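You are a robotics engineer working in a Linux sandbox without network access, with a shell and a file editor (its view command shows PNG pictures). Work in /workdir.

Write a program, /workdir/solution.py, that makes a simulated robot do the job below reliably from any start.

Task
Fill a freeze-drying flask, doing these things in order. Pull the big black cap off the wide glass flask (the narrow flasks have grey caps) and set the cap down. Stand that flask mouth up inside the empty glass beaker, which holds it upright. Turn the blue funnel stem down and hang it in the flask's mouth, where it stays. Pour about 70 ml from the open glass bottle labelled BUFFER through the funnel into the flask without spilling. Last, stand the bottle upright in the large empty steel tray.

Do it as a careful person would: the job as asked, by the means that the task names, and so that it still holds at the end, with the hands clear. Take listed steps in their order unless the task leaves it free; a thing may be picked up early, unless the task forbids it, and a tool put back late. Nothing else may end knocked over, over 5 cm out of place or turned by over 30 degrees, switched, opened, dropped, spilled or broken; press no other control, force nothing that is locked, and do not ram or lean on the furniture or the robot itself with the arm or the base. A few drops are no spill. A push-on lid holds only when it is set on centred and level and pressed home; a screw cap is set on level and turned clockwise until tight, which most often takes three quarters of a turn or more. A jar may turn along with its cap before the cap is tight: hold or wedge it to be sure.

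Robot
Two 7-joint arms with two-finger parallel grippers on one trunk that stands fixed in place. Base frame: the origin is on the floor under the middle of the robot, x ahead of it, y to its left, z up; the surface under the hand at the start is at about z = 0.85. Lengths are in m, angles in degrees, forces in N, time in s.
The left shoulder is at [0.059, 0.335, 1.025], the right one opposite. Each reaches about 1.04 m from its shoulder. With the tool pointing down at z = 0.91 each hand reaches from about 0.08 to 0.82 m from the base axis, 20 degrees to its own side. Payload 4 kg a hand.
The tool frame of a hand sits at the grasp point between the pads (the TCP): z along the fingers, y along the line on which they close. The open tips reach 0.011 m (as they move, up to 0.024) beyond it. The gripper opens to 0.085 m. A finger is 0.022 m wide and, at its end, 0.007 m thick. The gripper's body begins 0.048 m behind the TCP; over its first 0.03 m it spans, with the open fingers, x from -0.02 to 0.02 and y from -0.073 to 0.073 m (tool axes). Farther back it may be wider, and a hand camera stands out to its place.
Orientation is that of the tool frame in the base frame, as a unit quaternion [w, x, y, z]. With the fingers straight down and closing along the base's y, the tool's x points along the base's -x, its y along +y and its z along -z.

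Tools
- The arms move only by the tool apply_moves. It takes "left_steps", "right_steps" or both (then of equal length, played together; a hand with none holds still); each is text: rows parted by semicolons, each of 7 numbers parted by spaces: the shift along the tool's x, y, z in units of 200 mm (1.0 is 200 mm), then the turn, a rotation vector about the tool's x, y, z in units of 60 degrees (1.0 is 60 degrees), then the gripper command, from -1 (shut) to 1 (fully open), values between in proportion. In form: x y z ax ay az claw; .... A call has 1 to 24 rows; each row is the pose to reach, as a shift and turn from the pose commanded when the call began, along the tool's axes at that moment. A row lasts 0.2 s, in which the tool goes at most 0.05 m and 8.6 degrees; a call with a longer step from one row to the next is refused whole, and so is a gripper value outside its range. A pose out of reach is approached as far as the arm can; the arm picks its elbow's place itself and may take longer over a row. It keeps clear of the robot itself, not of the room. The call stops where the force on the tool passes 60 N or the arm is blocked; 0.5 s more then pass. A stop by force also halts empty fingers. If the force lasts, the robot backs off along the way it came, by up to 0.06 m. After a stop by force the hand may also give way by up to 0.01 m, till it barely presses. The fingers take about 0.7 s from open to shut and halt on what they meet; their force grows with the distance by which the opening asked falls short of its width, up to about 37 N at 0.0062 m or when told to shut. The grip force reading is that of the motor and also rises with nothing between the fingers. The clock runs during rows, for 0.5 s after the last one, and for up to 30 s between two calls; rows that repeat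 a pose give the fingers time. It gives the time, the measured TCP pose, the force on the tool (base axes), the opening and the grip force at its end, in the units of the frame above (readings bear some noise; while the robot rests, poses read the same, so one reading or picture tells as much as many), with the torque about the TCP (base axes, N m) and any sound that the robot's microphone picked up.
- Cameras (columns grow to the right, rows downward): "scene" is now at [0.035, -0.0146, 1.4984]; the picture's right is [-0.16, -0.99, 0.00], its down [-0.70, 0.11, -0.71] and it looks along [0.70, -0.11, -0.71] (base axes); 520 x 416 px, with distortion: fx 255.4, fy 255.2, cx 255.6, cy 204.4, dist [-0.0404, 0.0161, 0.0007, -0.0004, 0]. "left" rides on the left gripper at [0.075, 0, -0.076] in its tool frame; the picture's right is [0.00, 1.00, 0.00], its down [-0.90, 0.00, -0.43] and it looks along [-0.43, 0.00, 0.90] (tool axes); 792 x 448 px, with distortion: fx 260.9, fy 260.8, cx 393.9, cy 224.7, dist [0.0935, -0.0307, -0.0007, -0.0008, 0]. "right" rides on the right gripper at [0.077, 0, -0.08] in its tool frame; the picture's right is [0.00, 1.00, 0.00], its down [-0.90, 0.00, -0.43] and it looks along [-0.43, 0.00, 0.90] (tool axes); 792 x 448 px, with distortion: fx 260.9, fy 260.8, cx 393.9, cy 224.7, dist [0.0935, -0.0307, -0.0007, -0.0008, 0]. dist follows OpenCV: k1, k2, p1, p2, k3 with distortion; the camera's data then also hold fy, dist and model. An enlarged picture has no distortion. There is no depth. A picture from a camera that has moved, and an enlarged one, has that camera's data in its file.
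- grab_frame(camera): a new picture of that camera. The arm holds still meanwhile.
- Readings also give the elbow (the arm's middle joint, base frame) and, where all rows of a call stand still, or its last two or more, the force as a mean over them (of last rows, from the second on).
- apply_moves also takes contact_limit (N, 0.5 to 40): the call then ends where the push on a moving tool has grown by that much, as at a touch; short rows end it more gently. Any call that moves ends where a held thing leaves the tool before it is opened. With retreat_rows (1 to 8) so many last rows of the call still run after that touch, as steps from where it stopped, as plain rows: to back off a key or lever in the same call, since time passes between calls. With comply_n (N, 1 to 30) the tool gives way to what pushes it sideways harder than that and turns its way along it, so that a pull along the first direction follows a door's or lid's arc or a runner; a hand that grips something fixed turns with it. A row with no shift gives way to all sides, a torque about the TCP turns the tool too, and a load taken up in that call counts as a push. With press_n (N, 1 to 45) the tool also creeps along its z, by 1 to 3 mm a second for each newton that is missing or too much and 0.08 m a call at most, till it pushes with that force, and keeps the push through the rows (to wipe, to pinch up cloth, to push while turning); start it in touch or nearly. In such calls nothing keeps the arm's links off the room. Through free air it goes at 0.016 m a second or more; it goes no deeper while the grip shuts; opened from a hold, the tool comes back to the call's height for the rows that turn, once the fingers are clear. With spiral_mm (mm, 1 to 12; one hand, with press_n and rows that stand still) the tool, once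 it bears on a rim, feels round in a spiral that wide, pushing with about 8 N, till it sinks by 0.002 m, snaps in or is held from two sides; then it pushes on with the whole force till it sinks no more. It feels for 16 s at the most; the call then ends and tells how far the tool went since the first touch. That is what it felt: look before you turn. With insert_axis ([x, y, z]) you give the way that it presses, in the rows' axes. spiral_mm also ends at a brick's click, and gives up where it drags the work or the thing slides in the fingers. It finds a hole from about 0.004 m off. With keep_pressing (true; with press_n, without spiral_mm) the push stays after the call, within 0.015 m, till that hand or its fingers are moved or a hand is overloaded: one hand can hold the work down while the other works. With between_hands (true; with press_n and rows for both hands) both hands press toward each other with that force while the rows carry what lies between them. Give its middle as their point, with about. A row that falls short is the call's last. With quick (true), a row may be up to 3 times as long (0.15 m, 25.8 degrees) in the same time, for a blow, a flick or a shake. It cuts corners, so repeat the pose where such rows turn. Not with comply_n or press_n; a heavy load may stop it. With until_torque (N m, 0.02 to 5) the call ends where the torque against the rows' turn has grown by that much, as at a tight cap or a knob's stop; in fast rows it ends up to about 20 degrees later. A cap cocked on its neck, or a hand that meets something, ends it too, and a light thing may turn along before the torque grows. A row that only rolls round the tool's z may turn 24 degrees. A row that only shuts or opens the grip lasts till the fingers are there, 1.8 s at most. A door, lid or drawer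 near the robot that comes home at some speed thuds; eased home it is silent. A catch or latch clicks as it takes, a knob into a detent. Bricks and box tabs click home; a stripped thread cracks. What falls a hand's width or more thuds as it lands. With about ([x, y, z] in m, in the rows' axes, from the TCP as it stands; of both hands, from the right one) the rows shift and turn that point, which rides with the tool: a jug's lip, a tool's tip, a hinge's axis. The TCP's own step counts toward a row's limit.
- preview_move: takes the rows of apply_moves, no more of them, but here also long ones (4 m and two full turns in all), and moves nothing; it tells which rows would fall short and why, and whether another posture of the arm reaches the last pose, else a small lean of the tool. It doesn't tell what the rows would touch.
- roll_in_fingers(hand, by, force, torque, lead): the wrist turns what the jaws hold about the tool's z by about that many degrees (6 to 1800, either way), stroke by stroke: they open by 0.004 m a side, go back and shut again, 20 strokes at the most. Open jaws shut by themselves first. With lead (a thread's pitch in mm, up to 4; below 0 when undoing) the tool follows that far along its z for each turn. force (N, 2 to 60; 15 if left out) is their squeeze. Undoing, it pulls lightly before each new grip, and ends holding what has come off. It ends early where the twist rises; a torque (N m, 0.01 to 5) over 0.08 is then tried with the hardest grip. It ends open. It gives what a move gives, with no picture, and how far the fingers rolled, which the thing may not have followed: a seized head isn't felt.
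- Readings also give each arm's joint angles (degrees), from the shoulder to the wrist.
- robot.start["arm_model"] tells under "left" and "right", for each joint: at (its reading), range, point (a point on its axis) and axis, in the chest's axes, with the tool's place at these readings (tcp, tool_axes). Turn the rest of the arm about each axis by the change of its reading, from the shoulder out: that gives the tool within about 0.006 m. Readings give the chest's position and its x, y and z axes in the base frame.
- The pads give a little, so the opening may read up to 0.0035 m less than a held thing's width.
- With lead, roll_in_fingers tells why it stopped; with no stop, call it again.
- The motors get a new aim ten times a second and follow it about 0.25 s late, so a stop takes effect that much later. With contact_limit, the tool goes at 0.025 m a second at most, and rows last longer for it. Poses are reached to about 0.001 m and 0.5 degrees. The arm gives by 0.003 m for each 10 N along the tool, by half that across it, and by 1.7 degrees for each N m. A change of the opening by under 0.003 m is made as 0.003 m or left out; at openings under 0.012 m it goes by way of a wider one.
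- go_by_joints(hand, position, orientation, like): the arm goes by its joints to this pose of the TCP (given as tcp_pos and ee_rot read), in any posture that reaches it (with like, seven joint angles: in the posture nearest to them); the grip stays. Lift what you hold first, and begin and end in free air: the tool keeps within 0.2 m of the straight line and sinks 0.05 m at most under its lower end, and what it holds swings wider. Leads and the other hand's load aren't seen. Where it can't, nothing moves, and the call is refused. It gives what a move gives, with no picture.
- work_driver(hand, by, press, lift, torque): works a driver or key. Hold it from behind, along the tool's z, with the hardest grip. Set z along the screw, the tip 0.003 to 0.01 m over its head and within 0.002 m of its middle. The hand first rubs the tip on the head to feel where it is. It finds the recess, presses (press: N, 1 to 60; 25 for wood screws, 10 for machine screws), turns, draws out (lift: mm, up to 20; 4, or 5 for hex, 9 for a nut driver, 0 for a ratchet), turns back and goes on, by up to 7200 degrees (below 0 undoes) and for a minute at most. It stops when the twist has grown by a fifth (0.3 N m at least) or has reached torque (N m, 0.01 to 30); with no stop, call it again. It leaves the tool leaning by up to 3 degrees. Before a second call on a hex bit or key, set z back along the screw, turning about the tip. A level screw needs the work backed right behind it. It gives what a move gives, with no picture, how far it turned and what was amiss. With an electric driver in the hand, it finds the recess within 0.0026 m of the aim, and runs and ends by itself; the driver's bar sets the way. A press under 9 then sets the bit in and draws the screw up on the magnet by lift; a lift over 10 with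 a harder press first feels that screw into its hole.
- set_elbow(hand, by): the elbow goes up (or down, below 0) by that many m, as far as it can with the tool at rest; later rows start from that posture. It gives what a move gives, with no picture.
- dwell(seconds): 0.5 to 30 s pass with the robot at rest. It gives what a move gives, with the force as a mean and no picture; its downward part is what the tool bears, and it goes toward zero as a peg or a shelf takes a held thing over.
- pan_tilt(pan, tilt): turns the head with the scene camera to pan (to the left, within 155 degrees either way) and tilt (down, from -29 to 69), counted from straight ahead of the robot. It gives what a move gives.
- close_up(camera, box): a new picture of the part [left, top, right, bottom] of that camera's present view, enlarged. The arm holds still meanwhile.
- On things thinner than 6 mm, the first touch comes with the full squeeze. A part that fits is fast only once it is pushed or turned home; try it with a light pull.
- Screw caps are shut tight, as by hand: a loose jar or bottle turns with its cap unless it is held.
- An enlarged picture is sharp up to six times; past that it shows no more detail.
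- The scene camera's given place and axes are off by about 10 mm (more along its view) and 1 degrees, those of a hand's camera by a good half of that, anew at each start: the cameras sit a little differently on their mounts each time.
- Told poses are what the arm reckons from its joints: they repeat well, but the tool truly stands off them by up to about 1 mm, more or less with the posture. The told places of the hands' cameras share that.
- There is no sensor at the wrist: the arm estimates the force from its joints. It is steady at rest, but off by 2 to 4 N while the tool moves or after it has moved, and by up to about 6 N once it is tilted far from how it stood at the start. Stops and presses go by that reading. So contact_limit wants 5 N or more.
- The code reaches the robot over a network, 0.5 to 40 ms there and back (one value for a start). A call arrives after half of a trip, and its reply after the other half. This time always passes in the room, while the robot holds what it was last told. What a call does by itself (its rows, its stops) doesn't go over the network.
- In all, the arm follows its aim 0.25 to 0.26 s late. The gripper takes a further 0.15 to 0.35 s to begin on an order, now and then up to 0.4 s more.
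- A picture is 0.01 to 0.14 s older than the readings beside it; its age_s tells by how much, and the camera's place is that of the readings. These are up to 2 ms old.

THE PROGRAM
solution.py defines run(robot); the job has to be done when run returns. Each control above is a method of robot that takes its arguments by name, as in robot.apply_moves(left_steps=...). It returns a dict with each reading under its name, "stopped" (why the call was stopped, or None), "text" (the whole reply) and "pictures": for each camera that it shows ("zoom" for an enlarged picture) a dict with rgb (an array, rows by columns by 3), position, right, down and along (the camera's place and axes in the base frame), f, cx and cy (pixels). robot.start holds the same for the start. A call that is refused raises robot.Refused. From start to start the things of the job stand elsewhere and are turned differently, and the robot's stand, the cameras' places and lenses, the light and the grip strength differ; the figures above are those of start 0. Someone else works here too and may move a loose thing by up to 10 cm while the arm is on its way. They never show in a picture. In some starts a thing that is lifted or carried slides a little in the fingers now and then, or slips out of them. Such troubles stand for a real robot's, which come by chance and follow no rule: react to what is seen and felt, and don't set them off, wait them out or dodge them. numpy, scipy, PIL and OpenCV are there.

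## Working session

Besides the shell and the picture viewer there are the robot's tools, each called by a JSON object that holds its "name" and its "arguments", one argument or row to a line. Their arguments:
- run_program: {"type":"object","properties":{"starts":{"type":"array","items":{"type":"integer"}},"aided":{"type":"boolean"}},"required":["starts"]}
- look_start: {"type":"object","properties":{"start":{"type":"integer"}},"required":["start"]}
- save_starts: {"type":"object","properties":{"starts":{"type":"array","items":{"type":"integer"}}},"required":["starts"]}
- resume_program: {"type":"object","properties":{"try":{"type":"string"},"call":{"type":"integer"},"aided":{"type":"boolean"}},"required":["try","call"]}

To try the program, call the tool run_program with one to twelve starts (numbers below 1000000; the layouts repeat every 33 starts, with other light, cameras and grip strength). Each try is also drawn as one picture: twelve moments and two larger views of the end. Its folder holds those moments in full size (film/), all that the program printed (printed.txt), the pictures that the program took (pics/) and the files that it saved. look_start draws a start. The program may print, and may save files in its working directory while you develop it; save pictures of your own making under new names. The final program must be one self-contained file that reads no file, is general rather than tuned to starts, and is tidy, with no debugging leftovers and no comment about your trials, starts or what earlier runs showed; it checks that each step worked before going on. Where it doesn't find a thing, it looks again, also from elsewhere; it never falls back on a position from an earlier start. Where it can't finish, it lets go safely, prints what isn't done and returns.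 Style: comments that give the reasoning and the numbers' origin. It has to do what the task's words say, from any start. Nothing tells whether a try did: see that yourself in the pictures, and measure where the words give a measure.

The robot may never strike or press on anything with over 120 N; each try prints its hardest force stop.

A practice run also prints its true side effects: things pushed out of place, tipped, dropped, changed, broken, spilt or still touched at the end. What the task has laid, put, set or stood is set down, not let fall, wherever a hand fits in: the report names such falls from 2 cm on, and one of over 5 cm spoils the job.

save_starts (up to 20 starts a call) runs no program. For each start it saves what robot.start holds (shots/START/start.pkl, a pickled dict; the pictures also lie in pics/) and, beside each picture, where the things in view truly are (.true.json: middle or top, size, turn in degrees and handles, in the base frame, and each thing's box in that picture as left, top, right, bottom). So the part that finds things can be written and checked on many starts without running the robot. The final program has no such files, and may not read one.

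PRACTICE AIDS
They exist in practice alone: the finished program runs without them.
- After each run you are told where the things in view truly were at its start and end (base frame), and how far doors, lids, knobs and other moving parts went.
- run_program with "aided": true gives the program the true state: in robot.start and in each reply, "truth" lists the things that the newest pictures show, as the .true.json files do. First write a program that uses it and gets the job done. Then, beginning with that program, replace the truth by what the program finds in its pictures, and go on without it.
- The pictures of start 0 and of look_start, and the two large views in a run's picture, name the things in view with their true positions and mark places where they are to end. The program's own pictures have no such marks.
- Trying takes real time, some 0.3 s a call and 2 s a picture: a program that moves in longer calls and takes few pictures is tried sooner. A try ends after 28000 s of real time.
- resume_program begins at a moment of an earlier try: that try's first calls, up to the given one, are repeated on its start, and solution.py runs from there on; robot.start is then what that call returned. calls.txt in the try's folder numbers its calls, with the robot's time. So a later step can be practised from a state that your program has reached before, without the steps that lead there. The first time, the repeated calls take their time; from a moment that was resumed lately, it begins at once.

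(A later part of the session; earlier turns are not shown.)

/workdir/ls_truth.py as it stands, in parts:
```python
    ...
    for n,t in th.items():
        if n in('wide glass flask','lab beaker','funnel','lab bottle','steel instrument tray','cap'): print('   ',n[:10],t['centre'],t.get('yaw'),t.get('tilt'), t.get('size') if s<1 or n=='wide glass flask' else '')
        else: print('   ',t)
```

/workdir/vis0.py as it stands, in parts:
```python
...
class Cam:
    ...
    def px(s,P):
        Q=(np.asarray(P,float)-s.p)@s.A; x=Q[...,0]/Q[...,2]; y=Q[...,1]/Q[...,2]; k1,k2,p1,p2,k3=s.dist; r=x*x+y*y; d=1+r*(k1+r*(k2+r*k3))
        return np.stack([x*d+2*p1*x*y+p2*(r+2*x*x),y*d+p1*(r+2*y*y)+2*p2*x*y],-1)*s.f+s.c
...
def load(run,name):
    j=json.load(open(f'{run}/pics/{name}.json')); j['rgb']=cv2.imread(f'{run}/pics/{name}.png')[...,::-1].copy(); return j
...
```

View /workdir/tmp/a.png

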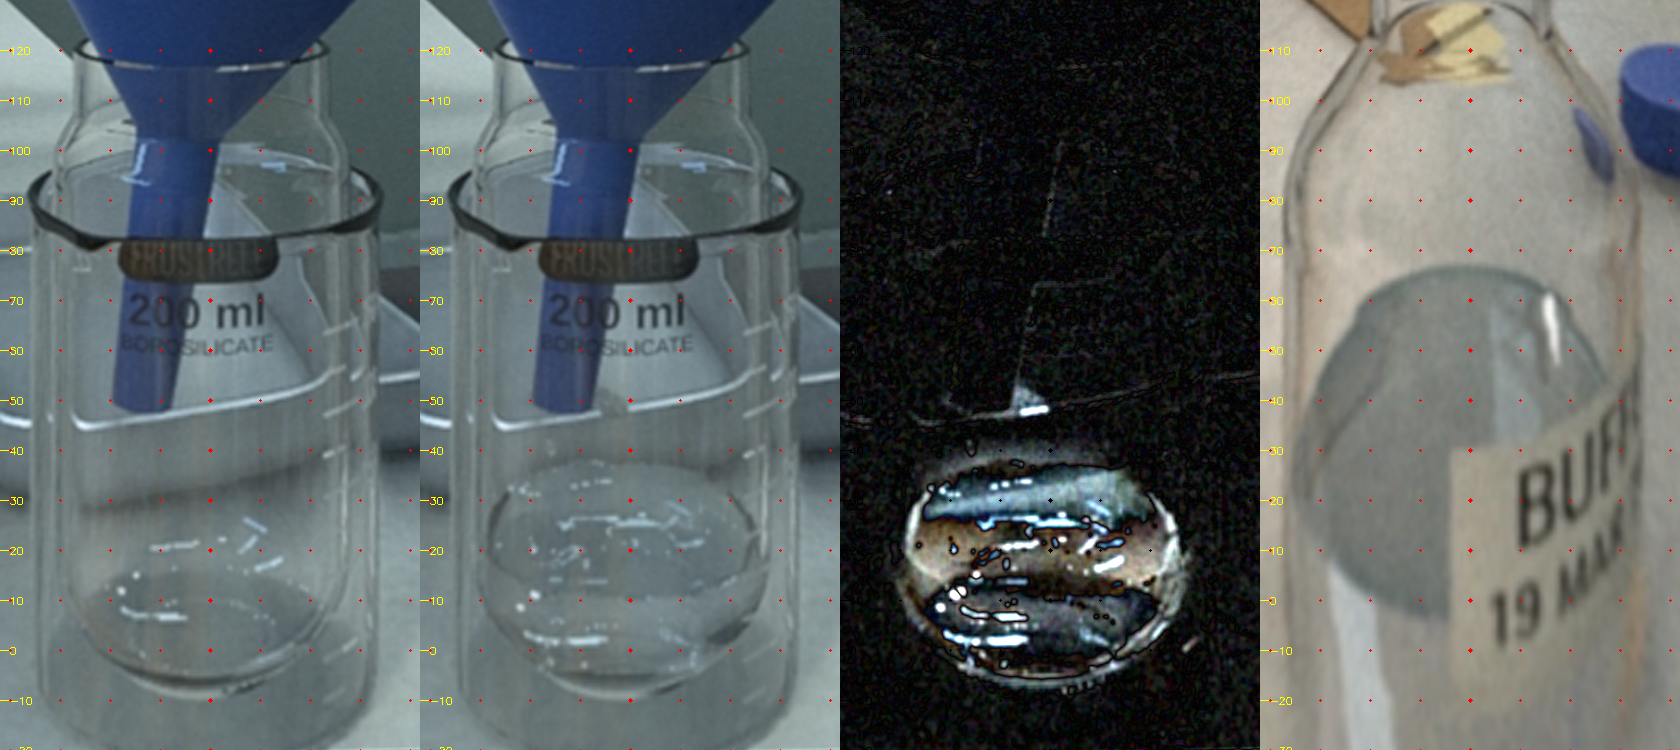

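View /workdir/tmp/b.png

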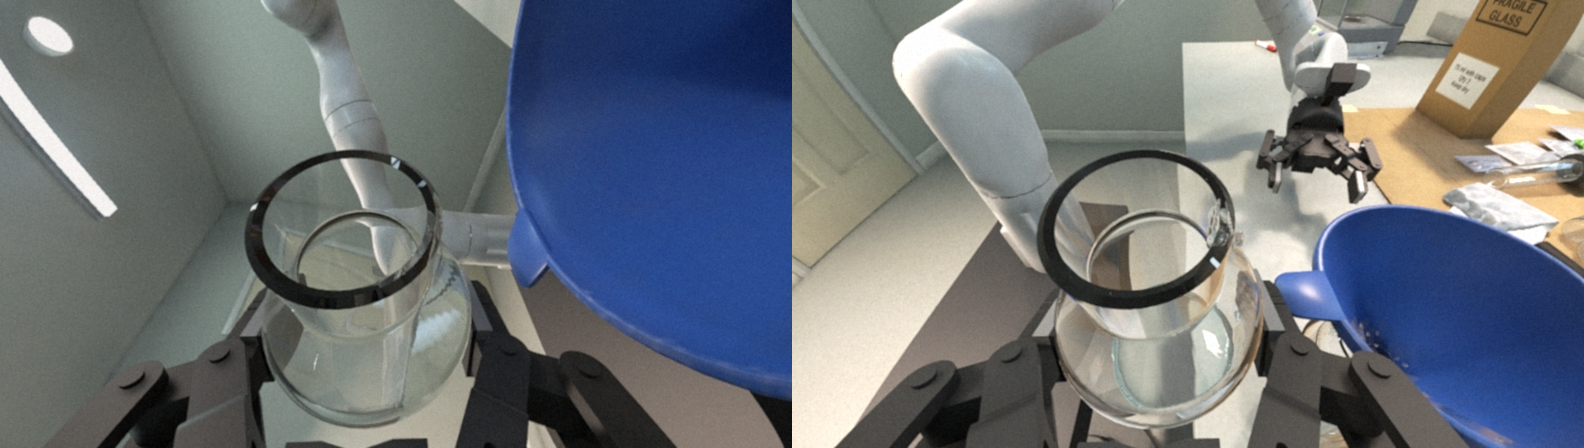

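```bash
cd /workdir
df -h /workdir | tail -1; du -sh runs; python3 - <<'E'
from vis0 import *
log=pickle.load(open('/workdir/runs/010_start0/log.pkl','rb'))
for l in log[:5]:
    for t in l['truth']:
        if t['name']=='lab bottle': print(l['tag'],t['centre'],t['tilt'],l['pose']['right'][0], 1000*l['pose']['right'][1].T@(t['centre']-l['pose']['right'][0]))
fx=pickle.load(open('tmp/fix0.pkl','rb'))
log=pickle.load(open('/workdir/runs/004_start0/log.pkl','rb'))
def ortho(c,z,x=(.2,1.15),y=(-.95,.8),res=.002):
    X,Y=np.meshgrid(np.arange(x[1],x[0],-res),np.arange(y[1],y[0],-res),indexing='ij'); P=np.stack([X,Y,X*0+z],-1)
    Q=(P-c.p)@c.A; uv=c.px(P).astype(np.float32); uv[(Q[...,2]<0.05)|(np.hypot(Q[...,0],Q[...,1])>1.7*Q[...,2])]=-9
    im=np.ascontiguousarray(cv2.remap(c.rgb[...,::-1],uv[...,0],uv[...,1],cv2.INTER_LINEAR))
    for a in np.arange(.3,1.15,.1):
        for b in np.arange(-.9,.8,.1): cv2.circle(im,(int((y[1]-b)/res),int((x[1]-a)/res)),2,(0,0,255),-1)
        cv2.putText(im,'%.1f'%a,(0,int((x[1]-a)/res)),0,.4,(0,255,255))
    for b in np.arange(-.9,.8,.1): cv2.putText(im,'%.1f'%b,(int((y[1]-b)/res)-10,10),0,.4,(0,255,255))
    return im
R=[l for l in log if l['h']=='right' and l['tag']=='cal']; L=[l for l in log if l['h']=='left' and l['tag']=='cal']
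s5=cv2.resize(cv2.imread('shots/5/pics/000_right.png'),(875,495))[:475]
s23=cv2.resize(cv2.imread('shots/23/pics/000_right.png'),(875,495))[:475]
cv2.imwrite('tmp/a.png',np.vstack([np.hstack([ortho(Cam(R[1]['pic'],fx['right']),.85)[:475,:875],ortho(Cam(L[0]['pic'],fx['left']),.85)[:475,:875]]),np.hstack([s5,s23])]))
E
```

```text
/dev/vda        252G  1.7G   80G   3% /
204M	runs
empty [0.474, -0.416, 0.968] 0 [ 0.4717 -0.4188  0.9552] [13.25986482 -0.35889571 -1.00855278]
empty [0.474, -0.416, 0.968] 0 [ 0.4717 -0.4188  0.9552] [13.25986482 -0.35889571 -1.00855278]
70 [0.293, 0.064, 1.06] 70 [0.2928 0.0651 1.0605] [-0.35826227  0.53772375 -1.04043323]
70 [0.293, 0.064, 1.06] 70 [0.2928 0.0651 1.0605] [-0.35826227  0.53772375 -1.04043323]
74 [0.297, 0.064, 1.062] 74 [0.2966 0.0648 1.0619] [ 0.11524771  0.01373499 -0.89248491]
```

View /workdir/tmp/a.png

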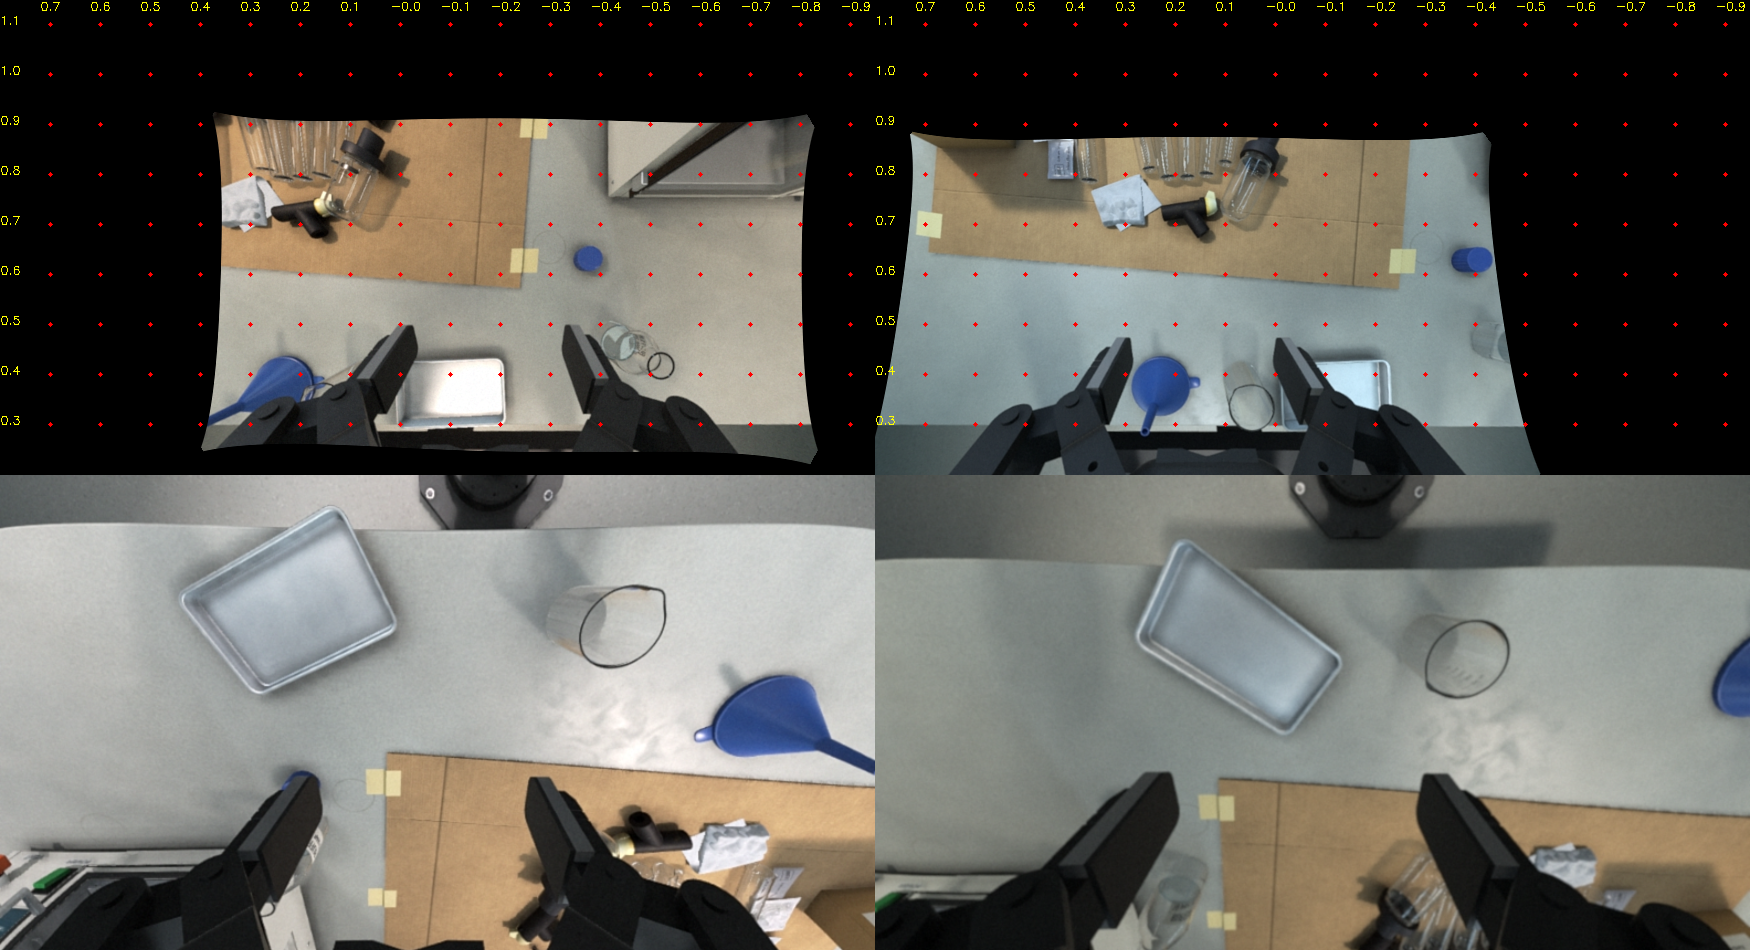

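```bash
cd /workdir; ls; wc -l *.py
```

```text
exp1.py
exp2.py
exp3.py
exp4.py
exp5.py
exp6.py
expbase.py
kin.py
last.sh
lib0.py
ls_truth.py
mk.sh
pics
runs
sheet.py
shots
solution.py
start0
tmp
vis0.py
   26 exp1.py
   35 exp2.py
   37 exp3.py
   27 exp4.py
   19 exp5.py
   25 exp6.py
   23 expbase.py
   52 kin.py
   39 lib0.py
   11 ls_truth.py
   15 sheet.py
  130 solution.py
   65 vis0.py
  504 total
```

```bash
cd /workdir; cat lib0.py kin.py vis0.py expbase.py mk.sh last.sh sheet.py tmp/dls.py
```

```text
import math, numpy as np, cv2
from scipy.spatial.transform import Rotation as Rot
def unit(v):
    v=np.asarray(v,float); return v/np.linalg.norm(v)
def q2R(q): return Rot.from_quat([q[1],q[2],q[3],q[0]]).as_matrix()
def R2q(R):
    q=Rot.from_matrix(R).as_quat(); return [q[3],q[0],q[1],q[2]]
def rot(ax,deg): return Rot.from_rotvec(unit(ax)*math.radians(deg)).as_matrix()
def frame(z,y=None,x=None):
    z=unit(z)
    if y is not None:
        y=np.asarray(y,float); y=unit(y-z*(y@z)); x=np.cross(y,z)
    else:
        x=np.asarray(x,float); x=unit(x-z*(x@z)); y=np.cross(z,x)
    return np.column_stack([x,y,z])
DOWN=frame([0,0,-1],y=[0,1,0])
class Bot:
    def __init__(s,robot):
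        s.r=robot; s.last=robot.start; s.cmd={}; s.g={}
        for h in('left','right'):
            s.cmd[h]=s.meas(h); s.g[h]=1.0
    def meas(s,h): return np.array(s.last[h+'_tcp_pos'],float),q2R(s.last[h+'_ee_rot'])
    def move(s,h,p=None,R=None,g=None,step=0.04,turn=8.0,hold=0,**kw):
        p0,R0=s.cmd[h]
        p=p0 if p is None else np.asarray(p,float); R=R0 if R is None else R
        if g is not None: s.g[h]=g
        rv=Rot.from_matrix(R0.T@R).as_rotvec()
        n=max(1,math.ceil(np.linalg.norm(p-p0)/step),math.ceil(math.degrees(np.linalg.norm(rv))/turn))
        poses=[(p0+(p-p0)*k/n,R0@Rot.from_rotvec(rv*k/n).as_matrix()) for k in range(1,n+1)]+[(p,R)]*hold
        for i in range(0,len(poses),24):
            a,A=s.cmd[h]; rows=[]
            for q,Q in poses[i:i+24]:
                rows.append(' '.join('%.5f'%v for v in [*(A.T@(q-a)/0.2),*(np.degrees(Rot.from_matrix(A.T@Q).as_rotvec())/60),s.g[h]]))
            s.last=s.r.apply_moves(**{h+'_steps':'; '.join(rows)},**kw)
            s.cmd[h]=poses[i:i+24][-1]
            m=s.meas(h)
            if s.last['stopped'] or np.linalg.norm(m[0]-s.cmd[h][0])>0.01:
                print('STOP',s.last['stopped'],[l for l in s.last['text'].split(chr(10)) if not l.startswith(('left_','right_','chest','head','time'))]); s.cmd[h]=m; return False
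        return True
import numpy as np, math
from lib0 import *
L1,L2,L3=0.421,0.3143,0.3095
SH={'left':np.array([0.06,0.33,1.025]),'right':np.array([0.06,-0.33,1.025])}
SGN={'left':np.array([-1,1,1,1,1,1,1]),'right':np.array([1,1,-1,1,-1,1,-1])}
LO=np.array([-175,-126,-175,2,-175,-117,-175.]);HI=np.array([175,126,175,145,175,117,175.])
def Rz(a):
    c,s=np.cos(a),np.sin(a);o=np.zeros_like(c);return np.stack([c,-s,o,s,c,o,o,o,o+1],-1).reshape(np.shape(a)+(3,3))
def Ry(a):
    c,s=np.cos(a),np.sin(a);o=np.zeros_like(c);return np.stack([c,o,s,o,o+1,o,-s,o,c],-1).reshape(np.shape(a)+(3,3))
def fk(h,j):
    q=np.radians(np.asarray(j,float)*SGN[h])
    A=Rz(q[0])@Ry(q[1]); E=SH[h]+L1*A[:,2]; B=A@Rz(q[2])@Ry(q[3]); W=E+L2*B[:,2]
    C=B@Rz(q[4])@Ry(q[5])@Rz(q[6]+np.pi); return W+L3*C[:,2],C,E,W
PSI=np.radians(np.arange(-180,180,5.))
def ik(h,p,R,psi=PSI):
    """all postures: (4,len(psi),7), elbow"""
    W=p-L3*R[:,2]; d=W-SH[h]; D=np.linalg.norm(d)
    if D>L1+L2-1e-4 or D<0.12: return None,None
    u=d/D; a=(L1*L1-L2*L2+D*D)/(2*D); r=math.sqrt(L1*L1-a*a)
    up=unit(np.array([0,0,1.])-u*u[2]); sd=np.cross(up,u)*(1 if h=='left' else -1)
    E=a*u+r*(np.cos(psi)[:,None]*up+np.sin(psi)[:,None]*sd)
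    e=E/L1; f=(d-E)/L2; out=[]
    for s2 in(1,-1):
        q2=s2*np.arccos(np.clip(e[:,2],-1,1)); q1=np.arctan2(s2*e[:,1],s2*e[:,0])
        A=Rz(q1)@Ry(q2); fl=np.einsum('nji,nj->ni',A,f)
        q3=np.arctan2(fl[:,1],fl[:,0]); q4=np.arccos(np.clip(fl[:,2],-1,1))
        B=A@Rz(q3)@Ry(q4); M=np.einsum('nji,jk->nik',B,R@Rz(np.pi))
        for s6 in(1,-1):
            q6=s6*np.arccos(np.clip(M[:,2,2],-1,1)); q5=np.arctan2(s6*M[:,1,2],s6*M[:,0,2]); q7=np.arctan2(s6*M[:,2,1],-s6*M[:,2,0])
            out.append(np.degrees(np.stack([q1,q2,q3,q4,q5,q6,q7],1))*SGN[h])
    return np.array(out),E+SH[h]
def margin(J): return np.minimum(J-LO,HI-J).min(-1)
def report(h,p,R,name=''):
    J,E=ik(h,np.asarray(p,float),R)
    if J is None: print(name,'out of reach'); return
    m=margin(J); m[:,E[:,2]<1.0]=-99
    for b in(0,1):
        ok=np.degrees(PSI[m[b]>3]); k=np.argmax(np.minimum(m[b],25)-0.05*abs(np.degrees(PSI)-20))
        if len(ok): print(name,h,'br',b,'psi',ok.min().round(),ok.max().round(),'best',np.degrees(PSI[k]).round(),J[b,k].round())
        else: print(name,h,'br',b,'none')
def tool(head,pitch,roll=0):
    """heading deg, pitch below the horizontal, camera on top"""
    return rot([0,0,1],head)@rot([0,1,0],pitch)@frame([1,0,0],x=[0,0,1])@rot([0,0,1],roll)
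if __name__=='__main__':
    np.set_printoptions(precision=3,suppress=True,linewidth=200)
    print(fk('left',[-12.3, 5.9, -31.2, 77.2, 3.1, 97.6, 161.8])); print(fk('right',[-49.6, 52.6, -60.6, 119.8, -48.0, 41.4, 131.9]),q2R([-0.424, 0.567, 0.568, 0.42]))
    for x,y in((.71,.12),(.81,.02)):
        for pit in(70,60,50): report('left',[x-.01,y,.885],tool(-26,pit),f'flask {x} {pit}')
    report('left',[.45,.05,1.12],tool(-90,30),'hand')
    report('right',[.45,-.03,1.165],tool(90,30),'hand')
    report('right',[.45,-.03,1.165],tool(90,30,90),'hand')
import numpy as np, cv2, math, json, pickle
from lib0 import *
from scipy.optimize import least_squares
class Cam:
    def __init__(s,pic,fix=None):
        s.rgb=pic['rgb']; s.p0=np.array(pic['position'],float)
        A=np.column_stack([pic['right'],pic['down'],pic['along']]).astype(float); u,_,vt=np.linalg.svd(A); s.A0=u@vt
        s.f=np.array([pic['f'],pic.get('fy',pic['f'])]); s.c=np.array([pic['cx'],pic['cy']]); s.dist=np.array(pic.get('dist',np.zeros(5)),float)
        s.set(np.zeros(6) if fix is None else fix)
    def set(s,fix):
        s.p=s.p0+s.A0@fix[:3]; s.A=s.A0@Rot.from_rotvec(fix[3:]).as_matrix(); return s
    def px(s,P):
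        Q=(np.asarray(P,float)-s.p)@s.A; x=Q[...,0]/Q[...,2]; y=Q[...,1]/Q[...,2]; k1,k2,p1,p2,k3=s.dist; r=x*x+y*y; d=1+r*(k1+r*(k2+r*k3))
        return np.stack([x*d+2*p1*x*y+p2*(r+2*x*x),y*d+p1*(r+2*y*y)+2*p2*x*y],-1)*s.f+s.c
    def norm(s,uv):
        K=np.array([[s.f[0],0,s.c[0]],[0,s.f[1],s.c[1]],[0,0,1]])
        return cv2.undistortPointsIter(np.asarray(uv,float).reshape(-1,1,2),K,s.dist,None,None,(3,20,1e-9)).reshape(-1,2)
    def ray(s,uv):
        n=s.norm(uv); d=np.c_[n,np.ones(len(n))]@s.A.T; return d/np.linalg.norm(d,axis=1,keepdims=True)
    def on(s,uv,z):
        d=s.ray(uv); return s.p+d*((z-s.p[2])/d[:,2])[:,None]
def load(run,name):
    j=json.load(open(f'{run}/pics/{name}.json')); j['rgb']=cv2.imread(f'{run}/pics/{name}.png')[...,::-1].copy(); return j
def bundle(pics,verbose=True):
    cams=[Cam(p) for p in pics]; sift=cv2.SIFT_create(2000,contrastThreshold=0.015); F=[]
    for c in cams:
        g=cv2.cvtColor(c.rgb,cv2.COLOR_RGB2GRAY); m=np.full(g.shape,255,np.uint8); m[265:]=0
        k,d=sift.detectAndCompute(g,m); F.append((np.array([a.pt for a in k])-0.25,d))
    pairs=[]
    for i in range(len(cams)):
        for j in range(i):
            ms=cv2.BFMatcher().knnMatch(F[i][1],F[j][1],k=2); ms=[a for a,b in ms if a.distance<0.75*b.distance]
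            if not ms: continue
            a=cams[i].norm(F[i][0][[m.queryIdx for m in ms]]); b=cams[j].norm(F[j][0][[m.trainIdx for m in ms]])
            pairs.append([i,j,np.c_[a,np.ones(len(a))],np.c_[b,np.ones(len(b))]])
    def res(x):
        o=[]
        for c in cams: c.set(x)
        for i,j,a,b in pairs:
            da=a@cams[i].A.T; db=b@cams[j].A.T; t=unit(cams[i].p-cams[j].p)
            na=np.cross(t,da); nb=np.cross(t,db); o.append(261*(na*db).sum(1)/np.sqrt((na*na).sum(1)+(nb*nb).sum(1)))
        return o
    x=np.zeros(6)
    for thr in(15,5,2,1.2):
        for pr,r in zip(pairs,res(x)): k=abs(r)<thr; pr[2]=pr[2][k]; pr[3]=pr[3][k]
        sol=least_squares(lambda x:np.r_[np.concatenate(res(x)),x[:3]/0.01,x[3:]/0.02],x,loss='cauchy',f_scale=thr/4,x_scale=[1,1,1,3,3,3]); x=sol.x
    if verbose: print([(i,j,len(a),round(float(np.median(r)),2)) for (i,j,a,b),r in zip(pairs,res(x)) if len(a)>8],np.std(sol.fun),np.sqrt(np.diag(np.linalg.inv(sol.jac.T@sol.jac)))*400)
    return x
def basis(a):
    a=unit(a); u=unit(np.cross(a,[0.3,0.9,0.1] if abs(a[1])<0.8 else [1,0,0.1])); return u,np.cross(a,u)
def rz_view(cam,o,a,rr=(-.06,.06),zz=(-.01,.15),res=0.00025):
    """picture resampled on the plane through the axis that faces the camera"""
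    a=unit(a); u=unit(np.cross(a,cam.p-o))
    r,z=np.meshgrid(np.arange(*rr,res),np.arange(zz[1],zz[0],-res))
    uv=cam.px(o+r[...,None]*u+z[...,None]*a).astype(np.float32)
    im=cv2.remap(cam.rgb[...,::-1],uv[...,0],uv[...,1],cv2.INTER_CUBIC)
    im=np.ascontiguousarray(im)
    for v in np.arange(math.ceil(zz[0]*100),zz[1]*100):
        y=int(round((zz[1]-v/100)/res)); cv2.line(im,(0,y),(8,y),(0,255,255),1); cv2.putText(im,str(int(v*10)),(9,y+4),0,0.35,(0,255,255),1)
        for w in np.arange(math.ceil(rr[0]*100),rr[1]*100): cv2.circle(im,(int(round((w/100-rr[0])/res)),y),1 if w else 2,(0,0,255),-1)
    return im
def draw_sor(im,cam,o,a,prof,col=(0,255,0),scale=1):
    a=unit(a); u,v=basis(a); t=np.linspace(0,2*np.pi,40)
    for r,z in prof:
        for q in cam.px(o+z*a+r*(np.cos(t)[:,None]*u+np.sin(t)[:,None]*v)): cv2.circle(im,tuple(((q+.5)*scale*16-8).round().astype(int)),8,col,-1,cv2.LINE_AA,4)
import pickle,time
UP=np.array([0,0,1.])
class X(Bot):
    def __init__(s,robot):
        super().__init__(robot); s.log=[]
    def snap(s,h,tag='',box=None,show=()):
        r=s.r.grab_frame(camera=h) if box is None else s.r.close_up(camera=h,box=box)
        pic=r['pictures'][h if box is None else 'zoom']
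        s.log.append(dict(h=h,tag=tag,pic=pic,pose={k:s.meas(k) for k in('left','right')},truth=r.get('truth')))
        for t in r.get('truth') or []:
            if any(k in t['name'] for k in show): print('   T',tag,{k:v for k,v in t.items() if k!='box'})
        return r
    def jump(s,h,p,R,br=0,psi=15):
        J,E=ik(h,np.array(p,float),R); m=margin(J[br]); k=np.argmax(np.minimum(m,25)-0.3*abs(np.degrees(PSI)-psi))
        s.last=s.r.go_by_joints(hand=h,position=list(map(float,p)),orientation=list(map(float,R2q(R))),like=list(map(float,J[br,k])))
        s.cmd[h]=(np.array(p,float),R); s.say(h,'jump')
    def say(s,h,tag=''):
        L=s.last; print(tag,h,L['time'],L[h+'_tcp_pos'],np.round(L[h+'_joint angles']).astype(int),'F',L[h+'_force'],'gap',L[h+'_finger_gap'],L[h+'_grasp_force'],'el',L[h+'_elbow'][2],{k:v for k,v in L.items() if 'sound' in k or 'hear' in k})
    def go(s,h,p=None,R=None,tag='',**kw):
        ok=s.move(h,p,R,**kw); s.say(h,tag); return ok
    def grip(s,h,gap,tag='grip'):
        s.move(h,g=-1 if gap<=0 else gap/0.085*2-1,hold=2); s.say(h,tag)
    def save(s): pickle.dump(s.log,open('log.pkl','wb'))
cat lib0.py > solution.py; sed '/^if __name__/,$d; /^from lib0/d' kin.py >> solution.py; cat expbase.py $1 >> solution.py
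R=$(ls -d runs/* | tail -1); echo $R; cut -c1-${1:-250} $R/printed.txt; ls $R/pics | grep -v json | tr '\n' ' '
import sys,cv2,numpy as np
# usage: sheet.py out cols width files...
out=sys.argv[1]; cols=int(sys.argv[2]); W=int(sys.argv[3]); fs=sys.argv[4:]
ims=[]
for f in fs:
    im=cv2.imread(f); s=W/im.shape[1]; im=cv2.resize(im,None,fx=s,fy=s,interpolation=cv2.INTER_AREA if s<1 else cv2.INTER_CUBIC)
    im=im[:,:W]; im=np.pad(im,((0,0),(0,W-im.shape[1]),(0,0)))
    cv2.putText(im,'/'.join(f.split('/')[-3::2]),(3,13),0,0.45,(0,255,255),1); ims.append(im)
rows=[]
for i in range(0,len(ims),cols):
    r=ims[i:i+cols]; H=max(a.shape[0] for a in r)
    r=[np.pad(a,((0,H-a.shape[0]),(0,0),(0,0))) for a in r]
    while len(r)<cols: r.append(np.zeros((H,W,3),np.uint8))
    rows.append(np.hstack(r))
cv2.imwrite(out,np.vstack(rows))
import sys; sys.path.insert(0,'/workdir')
from kin import *
np.set_printoptions(precision=1,suppress=True,linewidth=200)
def jac(h,j):
    p,R,_,_=fk(h,j); J=np.zeros((6,7))
    for i in range(7):
        k=np.array(j,float);k[i]+=1e-3; p2,R2,_,_=fk(h,k)
        J[:3,i]=(p2-p)/math.radians(1e-3); J[3:,i]=Rot.from_matrix(R2@R.T).as_rotvec()/math.radians(1e-3)
    return p,R,J
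def track(h,j,p1,R1,n=20):
    j=np.array(j,float); p0,R0,_,_=fk(h,j); rv=Rot.from_matrix(R0.T@R1).as_rotvec()
    for k in range(1,n+1):
        pt=p0+(p1-p0)*k/n; Rt=R0@Rot.from_rotvec(rv*k/n).as_matrix()
        for it in range(4):
            p,R,J=jac(h,j); e=np.r_[pt-p,Rot.from_matrix(Rt@R.T).as_rotvec()]
            j=j+np.degrees(J.T@np.linalg.solve(J@J.T+1e-4*np.eye(6),e))
    return j
seq={'left':[[-4.8, 20.6, -46.0, 71.8, 27.3, 78.1, -39.3],[-34.0, 23.3, -55.5, 101.7, 24.0, 26.0, -4.1],[2.9, 43.7, -42.2, 51.9, 32.6, 63.0, -10.1],[5.9, 60.7, -54.5, 4.4, 28.3, 106.0, 61.1],[32.1, 53.8, -18.6, 17.7, 40.7, 102.2, -71.2],[-26.1, 45.2, -64.9, 57.8, 22.7, 72.5, 37.2],[-16.6, 79.1, -75.8, 14.2, 17.7, 104.3, 91.3],[-41.9, 36.2, -72.7, 67.2, 16.0, 75.3, 40.0],[-57.4, -17.2, -70.3, 100.4, -11.0, 61.1, -12.5],[-46.1, 39.3, -21.4, 55.6, -27.4, 107.4, 113.0],[-43.9, 73.5, -28.0, 55.0, -27.7, 114.1, 132.0],[-45.9, 13.0, -14.4, 80.7, -26.3, 80.6, 79.9]],
'right':[[-101.0, 9.9, -100.0, 82.5, 9.1, 79.3, 2.6],[-84.8, 13.4, -82.7, 95.0, 13.0, 58.6, 1.0],[-25.7, 18.8, -64.4, 80.9, 32.7, 71.2, -39.8],[-4.4, 35.5, -58.3, 73.7, 50.1, 57.0, -37.5],[8.7, 60.6, -75.1, 17.7, 43.2, 94.0, 47.3],[38.4, 38.7, -33.3, 45.8, 40.7, 99.7, -88.7],[-46.3, 62.8, -109.6, 99.3, 33.6, 58.8, 33.4],[-48.4, 101.2, -103.5, 106.3, 39.7, 51.6, 58.6],[-58.2, 70.4, -117.4, 94.1, 26.2, 69.0, 42.5],[-83.8, 76.5, -120.2, 63.5, 32.6, 96.2, 55.3],[-89.4, 110.5, -114.7, 77.0, 36.0, 94.3, 72.4]]}
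for h,s in seq.items():
    for a,b in zip(s,s[1:]):
        p,R,E,_=fk(h,b); j=track(h,a,p,R); print(h,j-b,(fk(h,j)[2]-E)*1000)
```

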